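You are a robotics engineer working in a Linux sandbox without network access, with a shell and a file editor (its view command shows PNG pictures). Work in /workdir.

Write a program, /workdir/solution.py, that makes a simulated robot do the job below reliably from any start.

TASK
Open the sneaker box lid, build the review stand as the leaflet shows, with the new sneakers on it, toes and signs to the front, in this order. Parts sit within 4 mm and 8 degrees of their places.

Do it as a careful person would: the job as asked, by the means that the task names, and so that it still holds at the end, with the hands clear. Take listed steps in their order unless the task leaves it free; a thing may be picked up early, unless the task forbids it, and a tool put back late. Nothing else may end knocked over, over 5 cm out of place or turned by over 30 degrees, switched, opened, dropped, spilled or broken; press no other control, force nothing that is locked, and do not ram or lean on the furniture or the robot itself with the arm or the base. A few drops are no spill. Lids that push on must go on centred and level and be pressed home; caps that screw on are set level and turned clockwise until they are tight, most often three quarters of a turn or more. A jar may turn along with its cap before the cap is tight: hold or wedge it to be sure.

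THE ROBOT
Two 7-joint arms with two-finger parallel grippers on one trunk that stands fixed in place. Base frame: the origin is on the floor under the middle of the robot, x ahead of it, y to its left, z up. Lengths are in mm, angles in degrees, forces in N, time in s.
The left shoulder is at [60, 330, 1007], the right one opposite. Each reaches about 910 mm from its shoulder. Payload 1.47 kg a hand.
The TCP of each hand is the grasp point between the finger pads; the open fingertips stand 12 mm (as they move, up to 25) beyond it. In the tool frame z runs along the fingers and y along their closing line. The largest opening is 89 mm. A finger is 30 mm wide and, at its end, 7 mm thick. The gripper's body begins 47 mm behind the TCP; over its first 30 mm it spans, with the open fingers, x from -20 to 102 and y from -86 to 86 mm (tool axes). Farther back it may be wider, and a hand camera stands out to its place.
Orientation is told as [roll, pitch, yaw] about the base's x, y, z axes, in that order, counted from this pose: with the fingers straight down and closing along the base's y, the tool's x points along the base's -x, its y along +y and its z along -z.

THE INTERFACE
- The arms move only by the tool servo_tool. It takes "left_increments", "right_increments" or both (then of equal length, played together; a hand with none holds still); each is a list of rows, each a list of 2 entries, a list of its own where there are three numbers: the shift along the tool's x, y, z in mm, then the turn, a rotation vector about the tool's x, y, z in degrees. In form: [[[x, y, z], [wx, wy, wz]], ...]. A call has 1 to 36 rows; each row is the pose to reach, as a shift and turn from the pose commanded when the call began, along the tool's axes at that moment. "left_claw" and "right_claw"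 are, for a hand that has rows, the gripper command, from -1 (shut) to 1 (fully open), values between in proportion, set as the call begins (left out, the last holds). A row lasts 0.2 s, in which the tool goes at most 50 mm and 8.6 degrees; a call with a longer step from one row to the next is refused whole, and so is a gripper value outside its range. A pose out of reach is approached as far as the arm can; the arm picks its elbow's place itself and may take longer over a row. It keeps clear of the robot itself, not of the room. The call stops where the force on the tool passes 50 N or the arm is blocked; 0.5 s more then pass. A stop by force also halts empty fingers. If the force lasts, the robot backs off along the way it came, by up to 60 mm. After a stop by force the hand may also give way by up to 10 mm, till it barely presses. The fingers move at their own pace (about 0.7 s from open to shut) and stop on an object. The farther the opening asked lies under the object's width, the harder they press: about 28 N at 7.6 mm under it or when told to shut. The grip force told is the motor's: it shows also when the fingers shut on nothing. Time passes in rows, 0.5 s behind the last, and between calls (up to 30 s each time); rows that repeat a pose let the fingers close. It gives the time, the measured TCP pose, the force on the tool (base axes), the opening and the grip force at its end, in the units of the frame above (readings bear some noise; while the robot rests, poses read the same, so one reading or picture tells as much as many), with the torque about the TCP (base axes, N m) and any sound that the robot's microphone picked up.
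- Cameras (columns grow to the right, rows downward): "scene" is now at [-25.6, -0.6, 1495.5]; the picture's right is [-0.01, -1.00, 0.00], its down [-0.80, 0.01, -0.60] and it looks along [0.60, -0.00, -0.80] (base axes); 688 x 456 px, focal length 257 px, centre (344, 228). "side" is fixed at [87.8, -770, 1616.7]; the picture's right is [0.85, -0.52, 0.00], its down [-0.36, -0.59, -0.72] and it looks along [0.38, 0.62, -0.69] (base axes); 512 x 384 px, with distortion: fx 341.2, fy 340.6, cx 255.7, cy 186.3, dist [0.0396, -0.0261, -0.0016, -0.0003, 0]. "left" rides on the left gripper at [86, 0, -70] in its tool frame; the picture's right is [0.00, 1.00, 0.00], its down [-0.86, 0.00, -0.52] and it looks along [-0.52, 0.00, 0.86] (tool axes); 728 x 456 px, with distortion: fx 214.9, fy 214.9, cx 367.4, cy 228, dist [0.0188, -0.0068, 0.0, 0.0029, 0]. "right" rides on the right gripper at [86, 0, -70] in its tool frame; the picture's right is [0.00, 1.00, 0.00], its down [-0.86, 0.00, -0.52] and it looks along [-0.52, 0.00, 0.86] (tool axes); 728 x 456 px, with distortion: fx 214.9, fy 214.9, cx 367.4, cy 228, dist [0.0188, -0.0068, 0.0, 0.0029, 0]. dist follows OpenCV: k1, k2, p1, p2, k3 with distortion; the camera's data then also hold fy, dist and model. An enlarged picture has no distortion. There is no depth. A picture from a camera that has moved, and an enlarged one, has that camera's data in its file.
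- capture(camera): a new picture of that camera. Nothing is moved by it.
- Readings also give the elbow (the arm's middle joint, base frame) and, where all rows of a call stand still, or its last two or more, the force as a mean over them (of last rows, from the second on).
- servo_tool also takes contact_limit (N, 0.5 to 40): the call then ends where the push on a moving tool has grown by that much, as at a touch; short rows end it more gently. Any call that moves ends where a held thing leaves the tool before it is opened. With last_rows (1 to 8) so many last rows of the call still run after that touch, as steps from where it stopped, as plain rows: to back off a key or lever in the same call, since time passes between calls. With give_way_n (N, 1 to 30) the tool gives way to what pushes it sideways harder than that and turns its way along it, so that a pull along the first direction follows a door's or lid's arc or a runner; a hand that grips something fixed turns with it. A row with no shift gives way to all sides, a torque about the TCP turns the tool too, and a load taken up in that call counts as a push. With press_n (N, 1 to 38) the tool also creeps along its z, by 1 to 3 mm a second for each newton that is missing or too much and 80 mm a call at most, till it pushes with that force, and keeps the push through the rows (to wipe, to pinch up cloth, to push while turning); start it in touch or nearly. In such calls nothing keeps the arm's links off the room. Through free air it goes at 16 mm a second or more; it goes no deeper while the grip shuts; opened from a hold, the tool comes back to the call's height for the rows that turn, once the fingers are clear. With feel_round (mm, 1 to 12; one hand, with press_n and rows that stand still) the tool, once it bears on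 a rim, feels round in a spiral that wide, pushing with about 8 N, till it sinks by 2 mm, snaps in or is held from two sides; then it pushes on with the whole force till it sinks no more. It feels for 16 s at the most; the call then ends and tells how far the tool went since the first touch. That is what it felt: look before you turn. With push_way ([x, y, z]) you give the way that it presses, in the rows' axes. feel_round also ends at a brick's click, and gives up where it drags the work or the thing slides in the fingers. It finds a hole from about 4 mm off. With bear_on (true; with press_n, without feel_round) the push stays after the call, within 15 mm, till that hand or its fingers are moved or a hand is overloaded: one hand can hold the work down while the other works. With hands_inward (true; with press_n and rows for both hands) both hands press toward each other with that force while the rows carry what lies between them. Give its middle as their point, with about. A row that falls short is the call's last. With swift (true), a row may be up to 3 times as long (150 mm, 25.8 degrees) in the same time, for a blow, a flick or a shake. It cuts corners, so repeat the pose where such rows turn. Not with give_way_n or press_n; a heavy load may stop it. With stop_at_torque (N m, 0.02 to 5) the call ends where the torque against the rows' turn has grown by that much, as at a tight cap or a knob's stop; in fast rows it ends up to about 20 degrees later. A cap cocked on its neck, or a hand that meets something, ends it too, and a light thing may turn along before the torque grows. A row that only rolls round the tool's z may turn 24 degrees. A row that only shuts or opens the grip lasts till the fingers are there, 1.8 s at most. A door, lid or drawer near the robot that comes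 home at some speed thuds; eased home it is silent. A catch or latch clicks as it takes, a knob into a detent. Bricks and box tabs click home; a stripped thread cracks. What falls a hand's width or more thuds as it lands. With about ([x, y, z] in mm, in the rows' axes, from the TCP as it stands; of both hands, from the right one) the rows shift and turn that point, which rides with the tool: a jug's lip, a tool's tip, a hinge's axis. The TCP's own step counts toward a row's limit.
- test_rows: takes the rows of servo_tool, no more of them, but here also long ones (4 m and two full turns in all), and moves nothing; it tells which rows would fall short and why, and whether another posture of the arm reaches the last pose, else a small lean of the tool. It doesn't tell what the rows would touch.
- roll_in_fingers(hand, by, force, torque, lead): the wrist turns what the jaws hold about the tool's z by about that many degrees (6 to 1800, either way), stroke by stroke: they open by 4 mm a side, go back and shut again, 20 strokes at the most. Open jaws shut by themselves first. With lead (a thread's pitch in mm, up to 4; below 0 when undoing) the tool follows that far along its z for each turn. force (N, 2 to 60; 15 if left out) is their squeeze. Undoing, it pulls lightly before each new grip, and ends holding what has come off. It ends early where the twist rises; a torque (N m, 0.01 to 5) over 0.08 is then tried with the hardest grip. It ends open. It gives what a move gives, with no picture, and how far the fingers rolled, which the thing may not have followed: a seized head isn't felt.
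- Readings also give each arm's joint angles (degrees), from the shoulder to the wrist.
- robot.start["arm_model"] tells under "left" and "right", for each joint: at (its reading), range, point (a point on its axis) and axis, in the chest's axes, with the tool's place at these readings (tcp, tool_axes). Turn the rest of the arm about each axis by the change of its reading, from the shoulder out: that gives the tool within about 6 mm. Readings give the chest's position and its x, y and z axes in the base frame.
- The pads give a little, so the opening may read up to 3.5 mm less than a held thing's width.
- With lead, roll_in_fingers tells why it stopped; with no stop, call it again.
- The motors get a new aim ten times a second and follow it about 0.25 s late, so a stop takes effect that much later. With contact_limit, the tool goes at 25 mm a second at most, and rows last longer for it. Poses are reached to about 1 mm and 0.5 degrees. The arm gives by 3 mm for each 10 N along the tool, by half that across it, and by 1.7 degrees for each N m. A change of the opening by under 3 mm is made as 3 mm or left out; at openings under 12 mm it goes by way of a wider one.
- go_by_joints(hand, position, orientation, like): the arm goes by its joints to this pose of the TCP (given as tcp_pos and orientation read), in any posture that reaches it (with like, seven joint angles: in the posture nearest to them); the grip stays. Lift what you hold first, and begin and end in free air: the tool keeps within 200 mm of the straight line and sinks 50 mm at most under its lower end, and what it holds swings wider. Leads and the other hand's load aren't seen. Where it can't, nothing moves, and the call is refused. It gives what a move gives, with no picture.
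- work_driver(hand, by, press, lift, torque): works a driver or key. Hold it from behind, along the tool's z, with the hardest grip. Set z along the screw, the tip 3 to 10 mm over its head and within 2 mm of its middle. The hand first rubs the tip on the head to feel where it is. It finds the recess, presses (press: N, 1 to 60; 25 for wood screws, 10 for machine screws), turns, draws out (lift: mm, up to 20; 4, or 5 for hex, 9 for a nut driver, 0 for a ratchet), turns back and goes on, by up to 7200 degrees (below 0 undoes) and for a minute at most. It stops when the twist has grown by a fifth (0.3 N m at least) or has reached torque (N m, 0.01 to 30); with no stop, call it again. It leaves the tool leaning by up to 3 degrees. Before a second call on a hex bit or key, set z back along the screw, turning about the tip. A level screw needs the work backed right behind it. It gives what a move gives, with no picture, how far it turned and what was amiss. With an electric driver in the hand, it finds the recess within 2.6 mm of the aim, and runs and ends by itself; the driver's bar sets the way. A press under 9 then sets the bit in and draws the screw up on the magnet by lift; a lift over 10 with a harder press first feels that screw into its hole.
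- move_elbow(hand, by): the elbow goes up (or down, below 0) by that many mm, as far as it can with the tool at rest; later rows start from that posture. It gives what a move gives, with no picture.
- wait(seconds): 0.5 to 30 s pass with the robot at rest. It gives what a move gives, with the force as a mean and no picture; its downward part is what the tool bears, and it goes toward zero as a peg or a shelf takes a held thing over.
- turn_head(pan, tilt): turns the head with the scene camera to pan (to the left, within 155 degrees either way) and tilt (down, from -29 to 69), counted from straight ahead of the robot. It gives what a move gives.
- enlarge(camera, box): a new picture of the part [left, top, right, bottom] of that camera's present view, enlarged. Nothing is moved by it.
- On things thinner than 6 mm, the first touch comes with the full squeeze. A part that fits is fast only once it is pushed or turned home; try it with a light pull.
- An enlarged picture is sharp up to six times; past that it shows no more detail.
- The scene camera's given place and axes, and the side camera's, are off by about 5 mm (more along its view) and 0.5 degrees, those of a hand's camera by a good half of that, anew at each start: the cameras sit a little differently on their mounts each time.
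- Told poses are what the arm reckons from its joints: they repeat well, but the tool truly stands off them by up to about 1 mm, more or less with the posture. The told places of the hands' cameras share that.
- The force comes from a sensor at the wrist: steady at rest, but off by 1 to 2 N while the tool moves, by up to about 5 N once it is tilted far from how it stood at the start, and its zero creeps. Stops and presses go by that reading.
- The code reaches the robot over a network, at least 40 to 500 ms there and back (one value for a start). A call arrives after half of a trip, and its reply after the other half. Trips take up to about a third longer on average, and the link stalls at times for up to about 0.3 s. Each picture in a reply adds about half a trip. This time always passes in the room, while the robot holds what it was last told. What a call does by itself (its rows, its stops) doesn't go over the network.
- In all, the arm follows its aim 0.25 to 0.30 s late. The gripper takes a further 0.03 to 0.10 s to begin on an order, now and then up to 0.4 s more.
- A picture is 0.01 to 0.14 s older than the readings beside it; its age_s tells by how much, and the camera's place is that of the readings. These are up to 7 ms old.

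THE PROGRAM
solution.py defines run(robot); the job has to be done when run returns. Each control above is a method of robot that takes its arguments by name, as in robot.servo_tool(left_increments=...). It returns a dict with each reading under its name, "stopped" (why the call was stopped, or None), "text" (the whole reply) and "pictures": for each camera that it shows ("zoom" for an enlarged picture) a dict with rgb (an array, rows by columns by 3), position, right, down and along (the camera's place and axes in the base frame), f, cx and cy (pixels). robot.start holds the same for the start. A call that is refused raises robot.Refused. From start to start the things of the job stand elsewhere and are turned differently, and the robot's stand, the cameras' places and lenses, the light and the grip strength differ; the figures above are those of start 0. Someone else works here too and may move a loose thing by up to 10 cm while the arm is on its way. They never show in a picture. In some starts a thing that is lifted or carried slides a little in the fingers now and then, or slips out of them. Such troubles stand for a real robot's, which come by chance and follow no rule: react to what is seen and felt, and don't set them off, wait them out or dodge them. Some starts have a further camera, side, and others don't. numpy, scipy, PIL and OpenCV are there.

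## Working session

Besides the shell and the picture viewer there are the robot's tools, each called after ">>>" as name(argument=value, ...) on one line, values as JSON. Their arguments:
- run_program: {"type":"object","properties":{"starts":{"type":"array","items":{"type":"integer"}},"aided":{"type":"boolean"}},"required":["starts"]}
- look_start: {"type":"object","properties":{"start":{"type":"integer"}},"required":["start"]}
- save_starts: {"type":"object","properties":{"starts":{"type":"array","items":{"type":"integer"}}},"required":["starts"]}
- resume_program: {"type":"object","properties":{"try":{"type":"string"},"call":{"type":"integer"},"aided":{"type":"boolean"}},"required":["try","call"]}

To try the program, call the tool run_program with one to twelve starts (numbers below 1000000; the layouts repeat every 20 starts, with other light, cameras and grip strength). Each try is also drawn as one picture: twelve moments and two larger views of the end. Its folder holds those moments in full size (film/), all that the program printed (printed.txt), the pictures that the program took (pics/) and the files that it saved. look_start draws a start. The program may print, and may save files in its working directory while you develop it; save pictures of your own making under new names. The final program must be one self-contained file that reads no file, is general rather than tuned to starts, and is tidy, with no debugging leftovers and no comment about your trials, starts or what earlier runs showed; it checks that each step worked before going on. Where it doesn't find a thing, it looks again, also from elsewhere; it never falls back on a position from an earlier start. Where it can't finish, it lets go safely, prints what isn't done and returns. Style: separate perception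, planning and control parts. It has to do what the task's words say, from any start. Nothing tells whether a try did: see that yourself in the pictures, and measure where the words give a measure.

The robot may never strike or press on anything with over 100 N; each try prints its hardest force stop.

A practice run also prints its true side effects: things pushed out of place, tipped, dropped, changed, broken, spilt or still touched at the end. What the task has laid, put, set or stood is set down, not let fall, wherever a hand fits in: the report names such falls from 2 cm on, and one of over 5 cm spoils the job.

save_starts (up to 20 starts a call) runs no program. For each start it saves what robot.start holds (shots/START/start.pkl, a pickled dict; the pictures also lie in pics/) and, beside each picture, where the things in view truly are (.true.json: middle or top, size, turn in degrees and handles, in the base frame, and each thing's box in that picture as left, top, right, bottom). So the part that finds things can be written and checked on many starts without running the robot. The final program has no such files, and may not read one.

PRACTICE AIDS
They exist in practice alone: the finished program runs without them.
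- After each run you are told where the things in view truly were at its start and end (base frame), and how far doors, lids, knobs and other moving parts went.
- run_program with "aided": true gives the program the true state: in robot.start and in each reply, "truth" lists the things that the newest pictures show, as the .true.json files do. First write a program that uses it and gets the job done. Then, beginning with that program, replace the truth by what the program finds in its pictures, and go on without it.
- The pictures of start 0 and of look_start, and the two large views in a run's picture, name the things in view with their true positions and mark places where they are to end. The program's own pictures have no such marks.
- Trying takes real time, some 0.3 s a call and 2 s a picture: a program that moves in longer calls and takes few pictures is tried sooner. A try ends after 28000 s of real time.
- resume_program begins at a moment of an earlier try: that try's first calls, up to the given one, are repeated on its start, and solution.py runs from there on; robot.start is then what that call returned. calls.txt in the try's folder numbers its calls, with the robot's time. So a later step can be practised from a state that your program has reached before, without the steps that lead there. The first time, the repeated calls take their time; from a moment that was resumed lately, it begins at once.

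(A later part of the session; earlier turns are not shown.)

```bash
cd /workdir && cat src/g_control.py; cat exp/spy.py
```

```text
# ======================================================================================
# Control: the hands
# ======================================================================================

TOOL_AT_ZERO = np.diag([-1.0, 1.0, -1.0])


class Trouble(Exception):
    """A step did not go as it should."""


class Hopeless(Exception):
    """Trying again won't help."""


class Link:
    """The robot, with its newest readings."""

    def __init__(self, robot):
        self.robot, self.readings = robot, dict(robot.start)

    def call(self, name, **arguments):
        try:
            reply = getattr(self.robot, name)(**arguments)
        except self.robot.Refused as refusal:
            raise Trouble(f"the robot refused: {refusal}") from refusal
        self.readings.update({key: value for key, value in reply.items() if key != "pictures"})
        return reply


class Hand:
    """One arm with its gripper. The load is the part that it holds, the hold that part's pose in the tool's frame."""

    def __init__(self, link, side):
        self.link, self.side = link, side
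        chest = pose(link.readings["chest position"], np.transpose(link.readings["chest axes"]))
        self.arm = Arm(link.readings["arm_model"][side], chest)
        self.home = pose((400, np.copysign(400, self.arm.shoulder[1]), 1120), hand_axes(0))
        self.load = self.hold = self.grasp = None
        self.has_missed = False

    def reading(self, name):
        return np.array(self.link.readings[f"{self.side}_{name}"], float)

    @property
    def frame(self):
        axes = Rotation.from_euler("xyz", self.reading("orientation"), degrees=True).as_matrix()
        return pose(self.reading("tcp_pos"), axes @ TOOL_AT_ZERO)

    @property
    def gap(self):
        return float(np.clip(self.reading("finger_gap"), 0, FULL_GAP))

    def points(self, gap=None):
        """Points on the hand, as it is and at another opening, and on its load, which may slide down a little."""
        points = [hand_points(one) for one in {round(self.gap), round(self.gap if gap is None else gap)}]
        if self.load:
            points += [apply(self.hold, self.load.kind.skin) - slide * self.frame[2, :3] for slide in (0, 10)]
        return np.vstack(points)

    def grips(self, width):
        return max(width - 4.5, 1.2) < self.gap < width + 4

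    def rows(self, path):
        back, rows, last = inverse(self.frame), [], np.zeros(3)
        for frame in path:
            twist = turn_vector(back @ frame)
            last = min(twist, twist - 360 * unit(twist), key=lambda option: np.linalg.norm(option - last))
            rows.append([(back @ frame)[:3, 3].tolist(), last.tolist()])
        return {f"{self.side}_increments": rows}

    def play(self, path, gap=None, **options):
        """Runs through the poses; tells why the arm stopped, if it did."""
        if gap is not None:
            options[f"{self.side}_claw"] = float(np.clip(2 * gap / FULL_GAP - 1, -1, 1))
        while path:
            path = evenly([self.frame, path[0]], 49, 8.4) + path[1:]
            stopped = self.link.call("servo_tool", **self.rows(path[:36]), **options)["stopped"]
            if self.load and not self.grips(self.grasp.width):
                raise Trouble(f"the {self.load.kind.name} slipped out")
            if stopped:
                return stopped
            path = path[36:]
        return None

    def slide(self, goal, step=30.0, **options):
        return self.play(evenly([self.frame, goal], step) + [goal], **options)

    def travel(self, path, gap=None):
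        """Runs through free air and settles on the last pose."""
        stopped = self.play(path + path[-1:], gap)
        if not stopped and np.any(np.array(apart(self.frame, path[-1])) > (0.8, 0.5)):
            stopped = self.slide(path[-1])
        if stopped or np.any(np.array(apart(self.frame, path[-1])) > (4, 3)):
            raise Trouble(f"the {self.side} hand did not arrive: {stopped or 'out of reach'}")

    def can_follow(self, path):
        sparse = path[:-1][::len(path) // 35 + 1] + path[-1:]
        return not self.link.call("test_rows", **self.rows(sparse)).get(f"{self.side} hand would fall short")

    def unwind(self):
        """Goes home by the joints, into the plain posture there, if the robot finds a way."""
        joints = self.arm.solve([self.home])[0][0]
        if np.abs(joints - self.reading("joint angles")).max() > 20:
            orientation = Rotation.from_matrix(self.home[:3, :3] @ TOOL_AT_ZERO).as_euler("xyz", degrees=True)
            with contextlib.suppress(Trouble):
                self.link.call("go_by_joints", hand=self.side, position=self.home[:3, 3].tolist(),
                               orientation=orientation.tolist(), like=joints.tolist())

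    def set_gap(self, gap):
        self.play([self.frame], gap)

    def pinch(self, tool, width):
        """Comes down with open fingers and shuts them on a part."""
        self.travel(evenly([self.frame, backed_off(tool, 40)], 20))
        self.slide(tool, 5, contact_limit=5)
        if apart(self.frame, tool)[0] > 2.5:
            raise Trouble("the fingers met something on their way down")
        self.set_gap(0)
        if not self.grips(width):
            raise Trouble(f"the fingers shut to {self.gap:.0f} mm instead of {width:.0f}")

    def lift(self, thing, grasp):
        """Takes on the part that the fingers have shut on, and draws it straight up."""
        self.load, self.hold, self.grasp, self.has_missed = thing, inverse(grasp.tool), grasp, False
        start, free, high = (raised(self.frame, height) for height in (0, 24, 45))
        self.travel(evenly([start, free], 4) + evenly([free, high], 10))

    def height_over(self, goal):
        return self.frame[2, 3] - goal[2, 3]

    def sink(self, goal):
        """Goes level to above the goal, and straight down until the load bears on something."""
        self.travel(evenly([self.frame, raised(goal, self.height_over(goal))], 8))
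        self.push(goal)

    def push(self, goal):
        last = np.inf
        while 2.5 < self.height_over(goal) < last - 0.7:
            last = self.height_over(goal)
            self.slide(raised(self.frame, -14 - last), 2.5, contact_limit=6)

    def sound(self, goal, depth):
        """Touches down beside a hole to learn how low the load hangs; gives the goal as that corrects it."""
        beside = shifted(goal, 10 * unit(goal[:3, 1] * [1, 1, 0]) + depth * EZ)
        height = max(self.height_over(beside), 20)
        self.travel(evenly([self.frame, raised(self.frame, height - self.height_over(beside)), raised(beside, height)], 8))
        touched = self.slide(raised(beside, -45), 2.5, contact_limit=5)
        lower = self.height_over(beside) if touched else 0
        self.hold = inverse(self.frame) @ raised(self.frame @ self.hold, -lower)
        self.slide(raised(self.frame, 10), 5)
        return raised(goal, lower)

    def let_down(self, goal, depth):
        """Lowers the load until it stands, in a hole of this depth; tells whether it does, and else lifts it again."""
        has_slid = apart(self.hold, inverse(self.grasp.tool))[0] > 5
        if depth and (self.has_missed or has_slid or self.load.kind in BARS):
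            goal = self.sound(goal, depth)
        self.sink(goal)
        if depth and self.height_over(goal) > max(depth - 6, 7):
            self.play([self.frame] * 12, press_n=8, push_way=(-self.frame[2, :3]).tolist(), feel_round=5)
            self.push(goal)
        stands = self.height_over(goal) < (20 if self.has_missed and not depth else 7)
        if not stands:
            self.has_missed = True
            self.slide(raised(self.frame, depth + 20), 8)
        return stands

    def let_go(self):
        """Opens the fingers; gives back the part, in the pose that it had in them."""
        thing, self.load = self.load, None
        thing.frame = self.frame @ self.hold
        self.set_gap(self.grasp.opening)
        return thing


class Body:
    """Both arms: one works while the other waits at its side."""

    def __init__(self, hands, planner):
        self.hands, self.planner = hands, planner

    def park(self, side):
        hand = self.hands[side]
        path = self.planner.route(side, hand.frame, hand.home, hand.points())
        if path and hand.can_follow(path):
            hand.travel(path)
        else:
            hand.slide(raised(hand.frame, max(1080 - hand.frame[2, 3], 0)))
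        hand.unwind()
        self.planner.working = None

    def go(self, side, goal, gap=None, onward=()):
        """Takes a hand to a pose, in a posture from which it can go on through the onward poses."""
        hand = self.hands[side]
        if self.planner.working not in (None, side):
            self.park(self.planner.working)
        for _ in range(2):
            path = self.planner.route(side, hand.frame, goal, hand.points(gap))
            if path and hand.can_follow(path + list(onward)):
                self.planner.working = side
                hand.travel(path, gap)
                return hand
            self.park(side)
        raise Trouble(f"the {side} hand finds no way")


# ---------------- development only
import pickle,time,traceback
np.set_printoptions(precision=1,suppress=True,linewidth=200)
NAMES={'short stand post':SHORT_POST,'long stand post':LONG_POST,'sign mast':MAST,'score plate':PLATE,'toe rest':TOE_REST,'heel rest':HEEL_REST,'title sign':SIGN,'stand base':BASE,'right trail sneaker':SHOES[0],'left trail sneaker':SHOES[1]}
RSHOE,LSHOE=SHOES
KINDS={k:v for k,v in globals().items() if isinstance(v,Kind)}; KNAME={v:k for k,v in KINDS.items()}
class Spy: truth=[]; clock=0; calls=0; fit=None; job=None; log=open('log.txt','w'); looks={}
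def log(*a): print(f'{Spy.clock:5.0f} #{Spy.calls}',*a,file=Spy.log,flush=True)
def wrapm(cls,name):
    def deco(f):
        old=getattr(cls,name); setattr(cls,name,lambda *a,**k:f(old,*a,**k))
    return deco
def err(kind,frame):
    c=[t for t in Spy.truth if NAMES.get(t['name']) is kind]
    if not c: return ''
    m=apply(frame,[0,0,44] if kind in SHOES else kind.shape.middle); t=min(c,key=lambda t:np.linalg.norm(t['centre']-m))
    period=360/max(1,len([w for w in kind.twins if w[2,2]>.9]))
    dy=(heading(frame)-(t['yaw']+(180 if kind in SHOES else 90))+period/2)%period-period/2
    return f"ERR{m-t['centre']} yaw{dy:.0f} tilt {lean(frame):.1f}/{t['tilt']}"
@wrapm(Link,'call')
def _(old,s,name,**k):
    try: r=old(s,name,**k)
    except Trouble as e: log('   REFUSED',name,str(e)[:200]); raise
    pass; Spy.clock=r.get('clock',Spy.clock); Spy.calls+=1
    if r.get('truth'): Spy.truth=r['truth']
    if name=='test_rows':
        bad=[(q,r[q]) for q in r if 'fall short' in q and r[q]]
        if bad: log('   TEST',str(bad)[:250])
    elif r.get('stopped') or r.get('sound') or name=='go_by_joints' or any('out of reach' in q for q in r): log('   ',name,str(r.get('stopped'))[:110],r.get('sound') or '',[q for q in r if 'out of reach' in q] or '')
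    return r
_fit=fit_kind
def fit_kind(*a,**k): Spy.fit=_fit(*a,**k); return Spy.fit
_best=best_fit
def best_fit(f): Spy.fit=_best(f); return Spy.fit
@wrapm(Eyes,'look')
def _(old,s,*a):
    v=old(s,*a); v.number=Spy.calls
    Spy.looks[Spy.calls]=dict(camera=v.camera,mounts=dict(s.mounts),own=[([q.corners for q in sh.solids],f) for sh,f in v.own],things=[(KNAME.get(t.kind),t.frame) for t in Spy.job.world.things],truth=Spy.truth,
        hands={h:(H.frame,H.gap,H.hold,H.load and KNAME[H.load.kind]) for h,H in s.hands.items()})
    pickle.dump(Spy.looks,open('looks.pkl','wb')); return v
@wrapm(World,'track')
def _(old,s,views,t,*a,**kw):
    f=t.frame; r=old(s,views,t,*a,**kw); log('  track',t.kind.name,[v.number for v in views],r,f'{Spy.fit.score:.2f} n{Spy.fit.count}',np.array(apart(f,t.frame)),err(t.kind,t.frame)); return r
@wrapm(World,'confirm')
def _(old,s,views,t):
    f=t.frame; r=old(s,views,t); log('  track',t.kind.name,[v.number for v in views],r,f'{Spy.fit.score:.2f} n{Spy.fit.count}',np.array(apart(f,t.frame)),err(t.kind,t.frame)); return r
@wrapm(World,'tie')
def _(old,s,v,t):
    a=v.project(t.middle); r=old(s,v,t); d=np.linalg.norm(v.project(t.middle)-a)/v.scale(t.middle)
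    if not r or d>2.5: log('  tie',v.number,r,f'{Spy.fit.score:.2f} n{Spy.fit.count} by {d:.1f}')
    return r
@wrapm(Planner,'detour')
def _(old,s,*a):
    r=old(s,*a); log('   detour',r and len(r)); return r
@wrapm(World,'fits')
def _(old,s,views,k,*a,**kw):
    r=old(s,views,k,*a,**kw); log('  fits',k.name,[v.number for v in views],[round(float(f.score),2) for f in r[:5]],r[0].frame[:3,3] if r else ''); return r
@wrapm(World,'add')
def _(old,s,k,f):
    log('  add',k.name,f[:3,3],round(heading(f)),err(k,f)); return old(s,k,f)
@wrapm(Scout,'calibrate')
def _(old,s,side):
    r=old(s,side); m=s.eyes.mounts[side]; log('calibrated',side,f'{Spy.fit.score:.2f}',m[:3,3],turn_vector(m),err(BASE,Spy.fit.frame)); return r
@wrapm(Planner,'next_move')
def _(old,s,*a):
    m,d=old(s,*a); log('MOVE',m and (m.thing.kind.name,m.side,round(m.cost),'direct' if d else f'stage {m.place[:3,3]}',f'tilt {180-lean(m.thing.frame@m.grasp.tool):.0f}>{180-lean(m.place@m.grasp.tool):.0f} w{m.grasp.width} at {m.thing.middle} margin {s.margin}')); return m,d
@wrapm(Hand,'pinch')
def _(old,s,tool,w):
    try: old(s,tool,w)
    finally: log('  pinch',s.gap,s.frame[:3,3]-tool[:3,3],s.reading('joint angles').round())
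@wrapm(Hand,'let_down')
def _(old,s,goal,d):
    Spy.goal=goal; Spy.free=s.reading('wrist_force')
    try: r=old(s,goal,d)
    finally: Spy.goal=None
    log('  let_down' if r else '  MISSED',s.frame[:3,3]-goal[:3,3],s.gap); return r
@wrapm(Hand,'sound')
def _(old,s,goal,d):
    r=old(s,goal,d); log('  SOUND',round(r[2,3]-goal[2,3],1)); return r
@wrapm(Hand,'play')
def _(old,s,*a,**k):
    r=old(s,*a,**k)
    if getattr(Spy,'goal',None) is not None and k: log('    down','feel' if 'feel_round' in k else '',s.frame[:3,3]-Spy.goal[:3,3],s.reading('wrist_force')-Spy.free)
    return r
@wrapm(Job,'measure_hold')
def _(old,s,h,views):
    a=h.hold; e=err(h.load.kind,h.frame@a); old(s,h,views); d=h.hold@inverse(a)
    log('  hold',[v.number for v in views],f'{Spy.fit.score:.2f} n{Spy.fit.count}',d[:3,3],turn_vector(d),'was',e,'now',err(h.load.kind,h.frame@h.hold))
@wrapm(Job,'track_step')
def _(old,s,views,step,t):
    r=old(s,views,step,t); d=inverse(s.seat_of(step))@t.frame; log('  seated',step.name,[v.number for v in views],r,f'{Spy.plain[0]:.2f}/{Spy.plain[1]:.2f} n{Spy.fit.count}',d[:3,3],turn_vector(d),err(t.kind,t.frame),Spy.ink[-4:] if t.kind.ink is not None else ''); return r
@wrapm(Job,'accept')
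def _(old,s,step,t):
    r=old(s,step,t)
    if r: log('== placed',step.name)
    return r
@wrapm(Planner,'route')
def _(old,s,side,a,b,*k):
    r=old(s,side,a,b,*k)
    if r is None: log('   NO ROUTE',side,a[:3,3],b[:3,3])
    return r
_plainer=plainer_fit
def plainer_fit(a,b): Spy.plain=(a.score,b.score); Spy.fit=_plainer(a,b); return Spy.fit
_ink=ink_seen; Spy.ink=[]
def ink_seen(*a): Spy.ink.append(round(float(_ink(*a)),2)); return Spy.ink[-1]
for _n in ('review','face_front','find_lost','free','open_lid'):
    def _w(old,s,*a,_n=_n): log('TASK',_n); return old(s,*a)
    wrapm(Job,_n)(_w)
@wrapm(Job,'__init__')
def _(old,s,robot): Spy.job=s; Spy.truth=robot.start.get('truth',[]); old(s,robot)
_print=print
def print(*a,**k):
    if 'file' in k: return _print(*a,**k)
    log('==',*a)
    _print(*a)
_run=run
def run(robot):
    try: _run(robot)
    except Exception: log(traceback.format_exc()); raise
    _print('clock',Spy.clock,'calls',Spy.calls,'looks',len(Spy.looks),'cpu',round(time.process_time()))
```

```bash
cd /workdir && cat src/h_job.py
```

```text
# ======================================================================================
# The job: looking about
# ======================================================================================

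class Scout:
    """Moves the cameras about to find things and to measure them."""

    ANGLES = ((-60, 15), (60, 15), (0, 40), (-90, 35), (90, 35), (0, 10))
    WORKSPACE = np.array([620.0, 0, 750])
    ZONES = ((50, -310, 0), (50, 30, 0), (50, 370, 0))
    PLAIN, PROVEN = 0.62, 0.55

    def __init__(self, eyes, world, planner, body):
        self.eyes, self.world, self.planner, self.body = eyes, world, planner, body

    def nearer_side(self, target):
        laden = [side for side, hand in self.body.hands.items() if hand.load]
        return laden[0] if laden else "left" if target[1] > 120 else "right"

    def view_from(self, side, target, distance, angles, half):
        hand = self.body.hands[side]
        gap = None if hand.load else FULL_GAP
        tool = self.planner.viewpoint(side, target, distance, *angles, hand.points(gap))
        if tool is not None:
            self.body.go(side, tool, gap)
        return self.eyes.look(side, target, half)

    def rounds(self, target, half, side=None):
        """Yields views of a place, the head's and two of a hand's, and each time one from another angle."""
        side, views = side or self.nearer_side(target), []
        for angles in self.ANGLES:
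            views = views[-1:] + [self.view_from(side, target, max(1.5 * half, 300), angles, half)]
            if len(views) == 2:
                yield views + [self.eyes.look("scene", target, half)]

    def find_fixture(self, kind, views, spots, height, headings, least):
        """The pose of a large thing: from the views at hand, or else from the hands' cameras as well."""
        places = np.c_[spots, np.full(len(spots), height)]
        for views in itertools.chain([views], self.rounds(self.WORKSPACE, 420)):
            fits = [fit for fit in self.world.fits(views, kind, places, [np.eye(4)], headings) if fit.score > least]
            if fits:
                return max(fits, key=lambda fit: fit.score * fit.count ** 0.5).frame
        raise Hopeless(f"the {kind.name} is not to be seen")

    def calibrate(self, side):
        """Measures the base and the mount of a hand's camera together, starting from what each view tells alone."""
        base, mounts = self.world.of(BASE)[0], self.eyes.mounts
        for twist in (75, 60, 90):
            mounts.pop(side, None)
            views, spots = [], []
            for angles in ((twist, 5), (0, 15), (-twist, 5)):
                views.append(self.view_from(side, apply(base.frame, BASE_TOP * EZ), 320, angles, 200))
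                self.world.track(views[-1:], base, 120)
                spots.append(base.frame[:2, 3])
            slopes = np.vstack([np.c_[np.eye(2), -view.told[:2, :2]] for view in views])
            spot, offset = np.linalg.lstsq(slopes, np.ravel(spots), rcond=0.05)[0].reshape(2, 2)
            starts = [(pose((*spot, BOARD_TOP), base.frame[:3, :3]), pose((*share * offset, depth)))
                      for share in (0, 1) for depth in (-5, 0, 5)]
            fit = fit_mount(views, BASE, self.world.screens(base), FLAT, starts)
            if fit.score > self.world.SURE:
                base.move(fit.frame)
                return views
        raise Hopeless("the base can't be measured")

    def measure_fixtures(self, hand_views, head_views):
        """Measures the work board by a hand's views, the head's camera by the board and the base, and then the rest."""
        world, mounts = self.world, self.eyes.mounts
        ground = [thing for thing in world.things if thing.kind in GROUND]
        base, box, leaflet = (world.of(kind)[0] for kind in (BASE, BOX, LEAFLET))
        board = fit_about(hand_views, BOARD, ground[0].frame, world.screens(*ground), 7).frame
        for thing in ground:
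            thing.frame = board
        both = Kind("base and board", joined([(BASE.shape, base.frame), (BOARD.shape, board)]))
        starts = [(np.eye(4), mount @ pose(rotation=rz(roll))) for mount in (np.eye(4), mounts.get("scene", np.eye(4)))
                  for roll in (-0.6, 0, 0.6)]
        fit_mount(head_views, both, world.screens(base, *ground), FIXED, starts)
        world.track(head_views[:1], box, 30)
        leaflet.frame = fit_about(hand_views + head_views[:1], LEAFLET, leaflet.frame, world.screens(leaflet), 14).frame

    def survey(self):
        world, mounts = self.world, self.eyes.mounts
        self.eyes.face(self.WORKSPACE)
        wide, spots = self.eyes.look("scene", self.WORKSPACE, 420), grid(range(330, 1001, 8), range(-450, 601, 8))
        for kind, height, headings in ((BOX, BOARD_TOP, range(-40, 41, 5)), (BASE, BOARD_TOP, None), (LEAFLET, BOARD_TOP - 6, range(-30, 31, 3))):
            world.add(kind, self.find_fixture(kind, [wide], spots, height, headings, 0.35))
        base = world.of(BASE)[0]
        rough = base.frame
        views = self.calibrate("right")
        if apart(rough, base.frame)[0] < 40:
            mounts["scene"] = inverse(wide.told) @ base.frame @ inverse(rough) @ wide.frame
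        spots = base.frame[:2, 3] + grid(range(-150, 151, 5), range(-330, 331, 5))
        board = self.find_fixture(BOARD, [wide], spots, BOARD_TOP, np.arange(-15, 15.1, 1), 0.2)
        for kind in GROUND:
            world.add(kind, board)
        for k, round_views in enumerate(self.rounds(apply(board, self.ZONES[0]), 260, "right")):
            if k == 0:
                self.measure_fixtures(views + round_views[:2], [wide, round_views[-1]])
                board = world.of(MAT)[0].frame
            places = world.floor(apply(board, grid(range(-180, 290, 3), range(-620, -40, 3), [0]))[:, :2])
            for kind, count in PARTS.items():
                self.collect(round_views, kind, count, places, kind.rests[:None if k else 2 if kind is SHORT_POST else 1])
            if k == 2 or all(len(world.of(kind)) == count for kind, count in PARTS.items()):
                break
        for kind, count in PARTS.items():
            self.search_table(kind, count)
        self.calibrate("left")

    def collect(self, views, kind, count, places, rests, tipping=False):
        """Adds parts that a round of views shows, up to the count; tells whether it is reached.

        What isn't plain to see has to bear a closer look.
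        """
        world, tipping = self.world, tipping or kind in (HEEL_REST, TOE_REST)
        for fit in world.fits(views, kind, places, rests, tipping=tipping)[:count + 3] if len(world.of(kind)) < count else []:
            if len(world.of(kind)) < count and fit.score > world.FAINT and world.is_free(kind, fit.frame):
                closer = views
                if fit.score < self.PLAIN:
                    closer = views[:1] + self.glance(views[1].camera, apply(fit.frame, kind.shape.middle), kind.shape.radius + 25)
                    fit = world.settle(closer, kind, fit.frame, tipping=tipping).loosened()
                if fit.score > self.PROVEN and world.is_free(kind, fit.frame):
                    world.add(kind, facing(closer, kind, fit.frame, world.screens()))
        return len(world.of(kind)) == count

    def search(self, kind, count, centre, span):
        """Looks about a place from several angles for parts that lie or lean there in any way."""
        places = self.world.floor(centre[:2] + grid(*[np.arange(-span, span + 1, 3)] * 2))
        rounds = itertools.islice(self.rounds(centre, span + 0.5 * kind.shape.radius), 3)
        return any(self.collect(views, kind, count, places, rests, True) for views in rounds for rests in (kind.rests, kind.leanings))

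    def search_table(self, kind, count):
        """Looks over the table, zone by zone, until the world holds as many of the kind as the count."""
        centres = apply(self.world.of(MAT)[0].frame, self.ZONES)
        if len(self.world.of(kind)) < count and not any(self.search(kind, count, centre, 270) for centre in centres):
            raise Hopeless(f"a {kind.name} is not to be seen")

    def recover(self, thing):
        """Finds a part that is no longer where it was, or whose floor has been moved."""
        world, kind = self.world, thing.kind
        for floor in world.of(BASE) + world.of(OPEN_BOX):
            if clearance(thing.middle[None], [floor], 100) < 100:
                self.relocate(floor)
        world.remove(thing)
        count = len(world.of(kind)) + 1
        if not self.search(kind, count, thing.middle, 130):
            self.search_table(kind, count)
        thing.frame = world.things.pop().frame
        world.things.append(thing)

    def relocate(self, thing):
        """Measures a large thing from above, and looks for it nearby if it has been moved."""
        if not any(self.world.track(views, thing, 130) for views in self.rounds(thing.middle, 250)):
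            raise Hopeless(f"the {thing.kind.name} is not to be seen")

    def glance(self, side, target, half):
        """Views of a place by a hand, from where it stands, and by the head."""
        return [self.eyes.look(camera, target, half) for camera in (side, "scene")]

    def on_base(self, views):
        """Measures the base by the hand's views and ties the head's view, the last, to it; tells whether it was seen."""
        base = self.world.of(BASE)[0]
        return any([self.world.confirm(views[:-1], base), self.world.tie(views[-1], base)])


# ======================================================================================
# The job: its steps
# ======================================================================================

class Job:
    """Placed holds the parts by their steps, and lost those that have to be found again."""

    TRIES, STROKES, HOVER = 12, 8, 34

    def __init__(self, robot):
        link = Link(robot)
        self.hands = {side: Hand(link, side) for side in SIDES}
        self.world = World()
        self.planner = Planner({side: hand.arm for side, hand in self.hands.items()}, self.world)
        self.body = Body(self.hands, self.planner)
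        self.eyes = Eyes(link, self.hands)
        self.scout = Scout(self.eyes, self.world, self.planner, self.body)
        self.steps, self.placed, self.lost = leaflet_steps(), {}, []
        self.tries = collections.Counter()
        self.opened = self.to_review = False

    @property
    def base(self):
        return self.world.of(BASE)[0]

    def tasks(self):
        """What is still to do, the most pressing first, each with an action that brings it nearer."""
        for hand in self.hands.values():
            if hand.load:
                yield f"set down the {hand.load.kind.name}", functools.partial(self.free, hand)
        if self.lost:
            yield f"find the {self.lost[-1].kind.name}", self.find_lost
        if not self.opened:
            yield "open the lid", self.open_lid
        if self.to_review:
            yield "look the stand over", self.review
        steering = "turn the base to the front"
        has_handle = self.steps[0] in self.placed and not any(step.kind in SHOES for step in self.placed)
        if has_handle and self.tries[steering] < self.STROKES and self.planner.base_way(self.base):
            yield steering, self.face_front
        for step in self.steps:
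            if step not in self.placed:
                yield f"place the {step.name}", functools.partial(self.mount, step)

    def run(self):
        for hand in self.hands.values():
            hand.unwind()
        self.scout.survey()
        while task := next(self.tasks(), None):
            name, action = task
            self.tries[name] += 1
            if self.tries[name] > self.TRIES:
                raise Hopeless(f"could not {name}")
            try:
                action()
            except Trouble as trouble:
                print(f"trying to {name}: {trouble}")

    def finish(self):
        """Leaves both hands empty and out of the way."""
        for hand in self.hands.values():
            with contextlib.suppress(Trouble):
                if hand.load:
                    self.free(hand)
            with contextlib.suppress(Trouble):
                if hand.load:
                    hand.slide(raised(hand.frame, -300), 5, contact_limit=5)
                    self.release(hand)
        with contextlib.suppress(Trouble):
            if self.planner.working:
                self.body.park(self.planner.working)

    def free(self, hand):
        """Notes a load that has slipped out, or sets down one that is still held."""
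        if hand.grips(hand.grasp.width):
            hand.slide(raised(hand.frame, 30), 8)
            held = Move(0, hand.load, hand.side, Grasp(inverse(hand.hold), hand.grasp.width), None)
            move = self.planner.set_aside([held], self.world.things)
            self.stage(hand, move.place if move else hand.load.frame)
        else:
            thing = hand.let_go()
            thing.frame = raised(thing.frame, BOARD_TOP - thing.corners[:, 2].min())
            self.world.things.append(thing)
            self.lost.append(thing)
            self.to_review = bool(self.placed)
            hand.slide(raised(hand.frame, 60), 15)

    def find_lost(self):
        self.scout.recover(self.lost[-1])
        self.lost.pop()

    def open_lid(self):
        """Leads the lid over its hinge; it counts as open once both sneakers are seen in the box."""
        if self.world.of(BOX):
            box = self.world.of(BOX)[0]
            self.scout.relocate(box)
            side, path = self.planner.lid_stroke(box)
            hand, planned = self.body.go(side, path[0], LID_GAP, path[1:]), box.frame
            self.world.track([self.eyes.look("scene", box.middle, 260)], box, 110)
            if apart(planned, box.frame)[0] > 8:
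                return
            stopped = hand.play(evenly([hand.frame] + path[:3], 5) + evenly(path[2:], 20))
            hand.slide(raised(hand.frame, 150) if not stopped else hand.frame @ pose(-60 * EZ))
            box.kind, box.riders = OPEN_BOX, [self.world.add(LID, box.frame @ pose(HINGE, rx(-LID_OPEN)))]
        box, most = self.world.of(OPEN_BOX)[0], 0
        for views in itertools.islice(self.scout.rounds(box.middle, 220), 3):
            self.world.track(views, box, 110)
            places = self.world.floor(apply(box.frame, grid(range(-30, 31, 3), range(-90, 91, 3), [0]))[:, :2])
            most = max(most, self.world.find_pair(views, places))
            if most == 2:
                box.riders += [self.world.of(kind)[0] for kind in SHOES]
                self.opened = True
                return
        if not most:
            self.world.remove(box.riders[0])
            box.kind = BOX

    def face_front(self):
        """One stroke that turns or draws the base, with the score plate as its handle."""
        base, plate = self.base, self.placed[self.steps[0]]
        way = self.planner.base_way(base)
        pick, count = self.planner.base_stroke(base, plate, way)
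        if pick is None:
            raise Trouble("no hand can lead the base")
        grip, planned = inverse(base.frame) @ raised(plate.frame @ pick.grasp.tool, 2), base.frame
        hand = self.body.go(pick.side, hover(plate, plate.frame @ pick.grasp.tool), pick.grasp.opening)
        if self.world.track([self.eyes.look(pick.side, plate.middle, 130)], base) and apart(planned, base.frame)[0] < 6:
            self.grab(hand, pick)
            hand.play([frame @ grip for frame in way[:count]])
            hand.set_gap(pick.grasp.opening)
            base.move(laid(hand.frame @ inverse(grip), planned))
            hand.slide(raised(hand.frame, 70))
        self.scout.relocate(base)

    def seat_of(self, step):
        """A step's place: on the base, or on top of its post as that truly stands."""
        seat = self.base.frame @ step.seat
        if len(step.under) == 1:
            post = self.placed[step.under[0]]
            seat[:2, 3] = apply(post.frame, post.kind.shape.high[2] * EZ)[:2]
        return seat

    def mount(self, step):
        """Makes one move toward getting a part into the step's seat."""
        loose = self.world.others(*self.placed.values())
        choices = [thing for thing in loose if thing.kind is step.kind]
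        if any(self.accept(step, thing) for thing in choices):
            return
        move, direct = self.planner.next_move(choices, self.seat_of(step), [thing for thing in loose if thing.kind in PARTS])
        if move is None:
            self.planner.banned.clear()
            self.lost += choices
            raise Trouble("no grasp fits")
        twin, tool = inverse(self.seat_of(step)) @ move.place, move.thing.frame @ move.grasp.tool
        try:
            hand = self.take(move)
            if hand and direct:
                self.insert(hand, step, twin)
                self.check(hand, step, move.thing)
            elif hand:
                self.stage(hand, move.place)
        except Trouble:
            self.planner.banned.append((move.side, tool))
            raise

    def grab(self, hand, move):
        tool = move.thing.frame @ move.grasp.tool
        try:
            hand.pinch(tool, move.grasp.width)
        except Trouble:
            self.lost.append(move.thing)
            hand.set_gap(move.grasp.opening)
            hand.slide(hover(move.thing, tool), 10)
            raise

    def take(self, move):
        """Picks a part up after a last look; gives the hand, or nothing if the part wasn't where it was planned for."""
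        thing, planned = move.thing, move.thing.frame
        tool = planned @ move.grasp.tool
        hand = self.body.go(move.side, hover(thing, tool), move.grasp.opening, [tool])
        if not self.world.track([self.eyes.look(move.side, thing.middle, thing.kind.shape.radius + 35)], thing, least=0.48):
            self.lost.append(thing)
            raise Trouble(f"the {thing.kind.name} is not seen where it was")
        if np.any(np.array(apart(planned, thing.frame)) > (6, 8)):
            return None
        self.grab(hand, move)
        self.world.remove(thing)
        hand.lift(thing, move.grasp)
        return hand

    def measure_hold(self, hand, views):
        for view in views:
            view.own = [screen for screen in view.own if screen[0] is not hand.load.kind.shape]
        hold = self.world.fit_held(views, hand.load.kind, hand.frame, hand.grasp)
        hand.hold = hand.hold if hold is None else hold

    def insert(self, hand, step, twin):
        """Brings the load over its seat, measures both there, and sets it in."""
        def goal():
            return self.seat_of(step) @ twin @ inverse(hand.hold)

        for _ in range(4):
            aim = goal()
            self.body.go(hand.side, raised(aim, step.depth + self.HOVER), onward=[aim])
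            views = self.scout.glance(hand.side, self.seat_of(step)[:3, 3] + 30 * EZ, 150)
            if not self.scout.on_base(views):
                self.scout.relocate(self.base)
                continue
            if len(step.under) == 1:
                self.track_step(views, step.under[0], self.placed[step.under[0]])
            self.measure_hold(hand, views)
            if np.any(np.array(apart(raised(aim, min(goal()[2, 3] - aim[2, 3], 0)), goal())) > (8, 8)):
                continue
            if step.kind in SHOES:
                short = shifted(goal(), -6 * self.base.frame[:3, 0])
                hand.travel(evenly([hand.frame, raised(short, step.depth + 10)], 8))
                hand.slide(raised(short, 5), 4, contact_limit=4)
            if hand.let_down(goal(), 0 if step.kind in SHOES else step.depth):
                self.release(hand)
                return
            self.scout.relocate(self.base)
        raise Trouble("it does not go in")

    def stage(self, hand, place):
        """Sets the load down where it can wait."""
        goal = place @ inverse(hand.hold)
        in_rack = clearance(apply(place, hand.load.kind.skin), self.world.of(RACK)) < -3
        depth = in_rack * (HOLDER_DEPTH if hand.load.kind is PLATE else HOLE_DEPTH)
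        self.body.go(hand.side, raised(goal, depth + self.HOVER), onward=[goal])
        self.measure_hold(hand, self.scout.glance(hand.side, place[:3, 3] + 30 * EZ, 120))
        if not hand.let_down(place @ inverse(hand.hold), depth):
            raise Trouble("it does not come to stand")
        thing = hand.load
        self.release(hand)
        thing.frame = laid(thing.frame, place)

    def release(self, hand):
        thing = hand.let_go()
        self.world.things.append(thing)
        hand.slide(hover(thing, hand.frame), 10)

    def track_step(self, views, step, thing):
        return self.world.track_seated(views, thing, self.seat_of(step), step.play)

    def check(self, hand, step, thing):
        """Measures a part that has been set in: at a glance where that will do, and else from further angles."""
        half = max(thing.kind.shape.radius + 50, 130)
        glances = [] if step.kind in SHOES else [self.scout.glance(hand.side, thing.middle, half)]
        seen = False
        for views in itertools.chain(glances, itertools.islice(self.scout.rounds(thing.middle, half, hand.side), 2)):
            self.scout.on_base(views)
            if self.track_step(views, step, thing):
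                if self.accept(step, thing):
                    return
                if seen:
                    break
                seen = True
        if not seen:
            self.lost.append(thing)
        raise Trouble("it is not seen to sit right")

    def sits(self, step, thing):
        """The part's pose, turned to the twin that matches the step's seat, if it is near enough to that seat."""
        seat = self.seat_of(step)
        frame = min((thing.frame @ twin for twin in thing.kind.twins), key=lambda option: apart(option, seat)[1])
        shift = frame[:3, 3] - seat[:3, 3]
        allowed = min(2.2 + 0.3 * self.tries[f"place the {step.name}"], 3.8)
        return frame if np.hypot(*shift[:2]) < allowed and abs(shift[2]) < 4 and apart(frame, seat)[1] < 5 else None

    def accept(self, step, thing):
        """Counts a part as placed if it is known to sit in the step's seat."""
        frame = self.sits(step, thing)
        if frame is not None:
            thing.frame, self.placed[step] = frame, thing
            self.base.riders.append(thing)
            self.planner.banned.clear()
            self.to_review = self.to_review or len(self.placed) == len(self.steps)
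        return frame is not None

    def review(self):
        """Looks at the parts that bear no others; one that has left its place counts as loose again."""
        doubted = [step for step in self.placed if not any(step in other.under for other in self.placed)]
        for views in itertools.islice(self.scout.rounds(apply(self.base.frame, 110 * EZ), 230), 4):
            self.scout.on_base(views)
            doubted = [step for step in doubted if not self.track_step(views, step, self.placed[step])
                       or apart(self.placed[step].frame, self.seat_of(step))[0] > 4]
            if not doubted:
                break
        for step in doubted:
            self.lost.append(self.placed.pop(step))
            self.base.riders.remove(self.lost[-1])
        self.to_review = bool(doubted and self.placed)


def run(robot):
    job = Job(robot)
    try:
        job.run()
    except (Trouble, Hopeless) as trouble:
        print("given up:", trouble)
    job.finish()
    left = ["the lid"] * (not job.opened) + [f"the {step.name}" for step in job.steps if step not in job.placed]
    print("not done: " + ", ".join(left) if left else "done: the box is open and the stand is built")
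```

```bash
cd /workdir && cat t48.py dev.py exp/resume.py; cat t5.py; cat t46.py
```

```text
# random drops in steady poses: does the planner get the part to its seat?  t48.py seed count [kind]
from t5 import *
rng=np.random.default_rng(int(sys.argv[1])); steps=leaflet_steps(); stats=collections.defaultdict(list)
for it in range(int(sys.argv[2])):
    s=int(rng.integers(20)); A=arms_of(L(f'shots/{s}/start.pkl')); W,X,Y=world_of(s); P=Planner(A,W); b=W.of(BASE)[0]
    if abs(heading(b.frame))>20: b.move(pose((X-40,Y-283,716)))
    b.move(shifted(b.frame,[min(0,max(565,X-45)-b.frame[0,3]),0,0]))
    k=int(rng.choice([i for i,q in enumerate(steps) if len(sys.argv)<4 or any(w in q.name for w in sys.argv[3:])])); done=[]
    for st in steps[:k]:
        t=[t for t in W.of(st.kind) if t not in done][0]; t.frame=b.frame@st.seat; done.append(t); b.riders.append(t)
    st=steps[k]; t=[t for t in W.of(st.kind) if t not in done][0]; start=t.middle; oth=W.others(t)
    r=int(rng.integers(len(st.kind.steady)))
    for _ in range(3000):
        p=W.floor((start+(b.frame[:3,3]-start)*rng.uniform(0,.8)+rng.normal(size=3)*50)[None,:2])
        if not len(p): continue
        F=pose(p[0],rz(rng.uniform(0,360)))@st.kind.steady[r]
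        if W.bears(st.kind,F) and clearance(apply(raised(F,1),st.kind.skin),oth)>0: break
    else: continue
    t.frame=F; o=[]; t0=time.time(); ok=False; up=F[2,:3].round(1).tolist()
    for _ in range(6):
        m,fin=P.next_move([t],b.frame@st.seat,[q for q in W.things if q.kind in PARTS and q not in done])
        if m is None: o.append('-----'); break
        o.append('%s%s:%s%d/%d w%d'%('H' if m.onward else '' if fin else '*',m.thing.kind.name[:4],m.side[0].upper(),m.cost,180-lean(m.place@m.grasp.tool),m.grasp.width)+(' z%d m%s'%(m.place[2,3],P.margin) if m.onward else ''))
        m.thing.frame=m.place
        if fin: ok=True; break
    print(s,st.name,up,t0 and F[:2,3].round().tolist(),*o,'%.0fs'%(time.time()-t0),flush=True)
import glob,pickle,json
SRC=''.join(open(f).read() for f in sorted(glob.glob('/workdir/src/*.py')))
exec(compile(SRC,'/workdir/solution.py','exec'))
np.set_printoptions(precision=2,suppress=True,linewidth=150)
def L(f): return pickle.load(open(f,'rb'))
def draw(view,items,sc=1,gain=None):
    im=view.rgb[...,::-1].copy()
    if gain: im=cv2.convertScaleAbs(im,alpha=gain)
    im=cv2.resize(im,None,fx=sc,fy=sc,interpolation=cv2.INTER_CUBIC)
    for k,(sh,fr) in enumerate(items):
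        P=apply(fr,sh.lines_from(apply(inverse(fr),view.eye))[0])
        for u,v in (view.project(P)+.5)*sc-.5:
            if abs(u)<5000 and abs(v)<5000: cv2.circle(im,(int(u*16),int(v*16)),14,[(0,255,0),(255,255,0),(255,0,255)][k%3],-1,cv2.LINE_AA,4)
    return im
def sheet(ims,cols,out='/workdir/pics/m1.png',sc=1):
    h=max(i.shape[0] for i in ims); w=max(i.shape[1] for i in ims)
    M=np.zeros((h*((len(ims)+cols-1)//cols),w*cols,3),np.uint8)
    for k,i in enumerate(ims): M[k//cols*h:k//cols*h+i.shape[0],k%cols*w:k%cols*w+i.shape[1]]=i
    cv2.imwrite(out,cv2.resize(M,None,fx=sc,fy=sc,interpolation=cv2.INTER_AREA))
def fit_dims(groups,maker,par,free,calibrate=(),stages=(3,2,1.2,.8,.6),viewfree=0.,quiet=False):
    """groups: list of (views, frame); maker(**par)->Shape"""
    par=dict(par); names=list(calibrate); allv=[v for g in groups for v in g[0]]
    for w in stages:
      for it in range(3):
        S=maker(**par); D=[]
        for k in free:
            for e in (1e-3,-1e-3):
                S2=maker(**{**par,k:par[k]+e})
                if len(S2.points)==len(S.points):
                    from scipy.spatial import cKDTree
                    D.append((S2.points[cKDTree(S2.points).query(S.points)[1]]-S.points)/e); break
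            else: D.append(0*S.points)
        n=len(free)+6*len(names); N=n+3*len(allv); A=np.eye(N)*1e-2; b=np.zeros(N); sup=[]
        for i,nm in enumerate(names): A[len(free)+6*i:len(free)+6*i+6,len(free)+6*i:len(free)+6*i+6]+=np.diag([.1]*3+[5]*3)
        A[n:,n:]+=np.eye(N-n)*(1/max(viewfree,1e-3)**2); vi=0
        for views,F in groups:
          for v in views:
            vi+=1; Fv=shifted(F,getattr(v,'off',0))
            t=Trace(v,S,Fv,(),2*w)
            if not len(t.points): continue
            idx=cKDTree(S.points).query(t.points)[1] if free else None
            m,wt=t.pull(Fv,w*.6); bp,bm=t.slopes(Fv,F[:3,3]); J=np.zeros((len(m),N))
            for j,d in enumerate(D): J[:,j]=np.sum(bp[:,:3]*(d[idx]@F[:3,:3].T),1)
            for i,nm in enumerate(names): J[:,len(free)+6*i:len(free)+6*i+6]=bm*(nm==v.camera)
            J[:,n+3*vi-3:n+3*vi]=bp[:,:3]; b[n+3*vi-3:n+3*vi]-=getattr(v,'off',np.zeros(3))/max(viewfree,1e-3)**2
            wt2=wt/(.3*t.scale+.3)**2; A+=J.T@(J*wt2[:,None]); b+=J.T@(wt2*m); sup.append(wt.mean())
        s=np.linalg.solve(A,b)
        for j,k in enumerate(free): par[k]+=s[j]
        for i,nm in enumerate(names):
            c=s[len(free)+6*i:len(free)+6*i+6]; m=allv[0].mounts; m[nm]=m.get(nm,np.eye(4))@pose(c[:3],turn(c[3:]))
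        for i,v in enumerate(allv): v.off=getattr(v,'off',0)+s[n+3*i:n+3*i+3]
    if not quiet: print({k:round(float(par[k]),2) for k in free},np.round(sup,2))
    return par
def load_run(folder):
    looks=L(folder+'/looks.pkl'); files=sorted(glob.glob(folder+'/pics/*_zoom.png'),key=lambda f:int(f.split('/')[-1].split('_')[0]))[-len(looks):]
    for n,f in zip(sorted(looks),files): looks[n]['file']=f
    return looks
def view_of(looks,n,mounts=None):
    d=looks[n]; j=json.load(open(d['file'][:-3]+'json')); j['rgb']=cv2.imread(d['file'])[...,::-1]
    v=View(j,d['camera'],dict(d['mounts']) if mounts is None else mounts); v.number=n
    v.own=[(Shape([Solid(c) for c in cs],lines=[]),f) for cs,f in d['own']]
    return v
def world_at(looks,n):
    w=World()
    for k,f in looks[n]['things']:
        if k: w.add(KIND_OF(k),f)
    return w

def KIND_OF(k): return {'SHOE':SHOES[0],'RSHOE':SHOES[0],'LSHOE':SHOES[1]}.get(k) or globals()[k]
def true_err(truth,name,frame):
    t=[t for t in truth if t['name'].startswith(name)][0]
    return f"ERR{apply(frame,[0,0,44])-t['centre']} yaw {wrap(heading(frame)-t['yaw']-180):.1f} tilt {lean(frame):.1f}/{t['tilt']}"

def restore(robot,folder,call,start):
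    """dev: a Job in the state that an earlier try had at a call"""
    first=pickle.load(open(f'/workdir/shots/{start}/start.pkl','rb')); looks=pickle.load(open(f'/workdir/runs/{folder}/looks.pkl','rb'))
    d=looks[max(n for n in looks if n<=call)]
    class R:
        Refused=robot.Refused
        def __getattr__(s,n): return getattr(robot,n)
    r=R(); r.start=first
    job=Job(r); job.eyes.link.call('wait',seconds=0.5); job.eyes.mounts.update(d['mounts'])
    job.eyes.plain['scene']=View(robot.capture(camera='scene')['pictures']['scene'],'scene',{})
    for k,f in d['things']:
        if k: job.world.things.append(Thing(KINDS[k],f))
    return job
from dev import *
from t11 import thing_of, NAMES
import sys,time
def arms_of(st):
    chest=pose(st['chest position'],np.transpose(st['chest axes'])); return {h:Arm(st['arm_model'][h],chest) for h in('left','right')}
def world_of(s):
    truth=[t for f in glob.glob(f'shots/{s}/pics/*.true.json') for t in json.load(open(f))['things']]
    seen={(t['name'],tuple(t['centre'])):t for t in truth}; W=World()
    W.things=[thing_of(t) for t in seen.values() if t['name'] in NAMES]
    X,Y,_=[t for t in truth if t['name']=='sneaker box lid'][0]['centre']
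    for k,x,y,z in((OPEN_BOX,0,11.5,716),(MAT,0,-321,716),(TABLE,0,-321,716),(CLUTTER,0,-321,716),(RACK,0,-321,716),(LEAFLET,259,-241,710),(SHOES[0],0,66,719),(SHOES[1],0,-36,719)): W.add(k,pose((X+x,Y+y,z)))
    W.add(LID,W.of(OPEN_BOX)[0].frame@pose(HINGE,rx(-LID_OPEN)))
    return W,X,Y
if __name__=='__main__':
  pull=sys.argv[1]=='p'
  for s in map(int,sys.argv[2:]):
    A=arms_of(L(f'shots/{s}/start.pkl')); W,X,Y=world_of(s); P=Planner(A,W); b=W.of(BASE)[0]
    done=[]; o=[]; t0=time.time()
    for st in leaflet_steps():
        for _ in range(7):
            ch=[t for t in W.of(st.kind) if t not in done]
            m,fin=P.next_move(ch,b.frame@st.seat,[t for t in W.things if t.kind in PARTS and t not in done])
            if m is None: o.append(st.kind.name[:4]+':-----'); ch[0].frame=b.frame@st.seat; done.append(ch[0]); b.riders.append(ch[0]); break
            o.append('%s%s:%s%d/%d'%('' if fin else '*',m.thing.kind.name[:4],m.side[0].upper(),m.cost,180-lean(m.place@m.grasp.tool)))
            m.thing.frame=m.place
            if fin: done.append(m.thing); b.riders.append(m.thing); break
        if st.kind is PLATE:
            if abs(heading(b.frame))>20: b.move(pose((X-40,Y-283,716)))
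            if pull: b.move(shifted(b.frame,[min(0,max(565,X-45)-b.frame[0,3]),0,0]))
    print(s,b.frame[:2,3].round(),*o,'%.0fs'%(time.time()-t0),flush=True)
# show looks: t46.py cols run:n run:n ...
from dev import *
import sys
ims=[];C={}
for a in sys.argv[2:]:
    r,n=a.split(':'); 
    if r not in C: C[r]=load_run('runs/'+r)
    ims.append(view_of(C[r],int(n)).rgb[...,::-1])
sheet(ims,int(sys.argv[1]),sc=.85)
```

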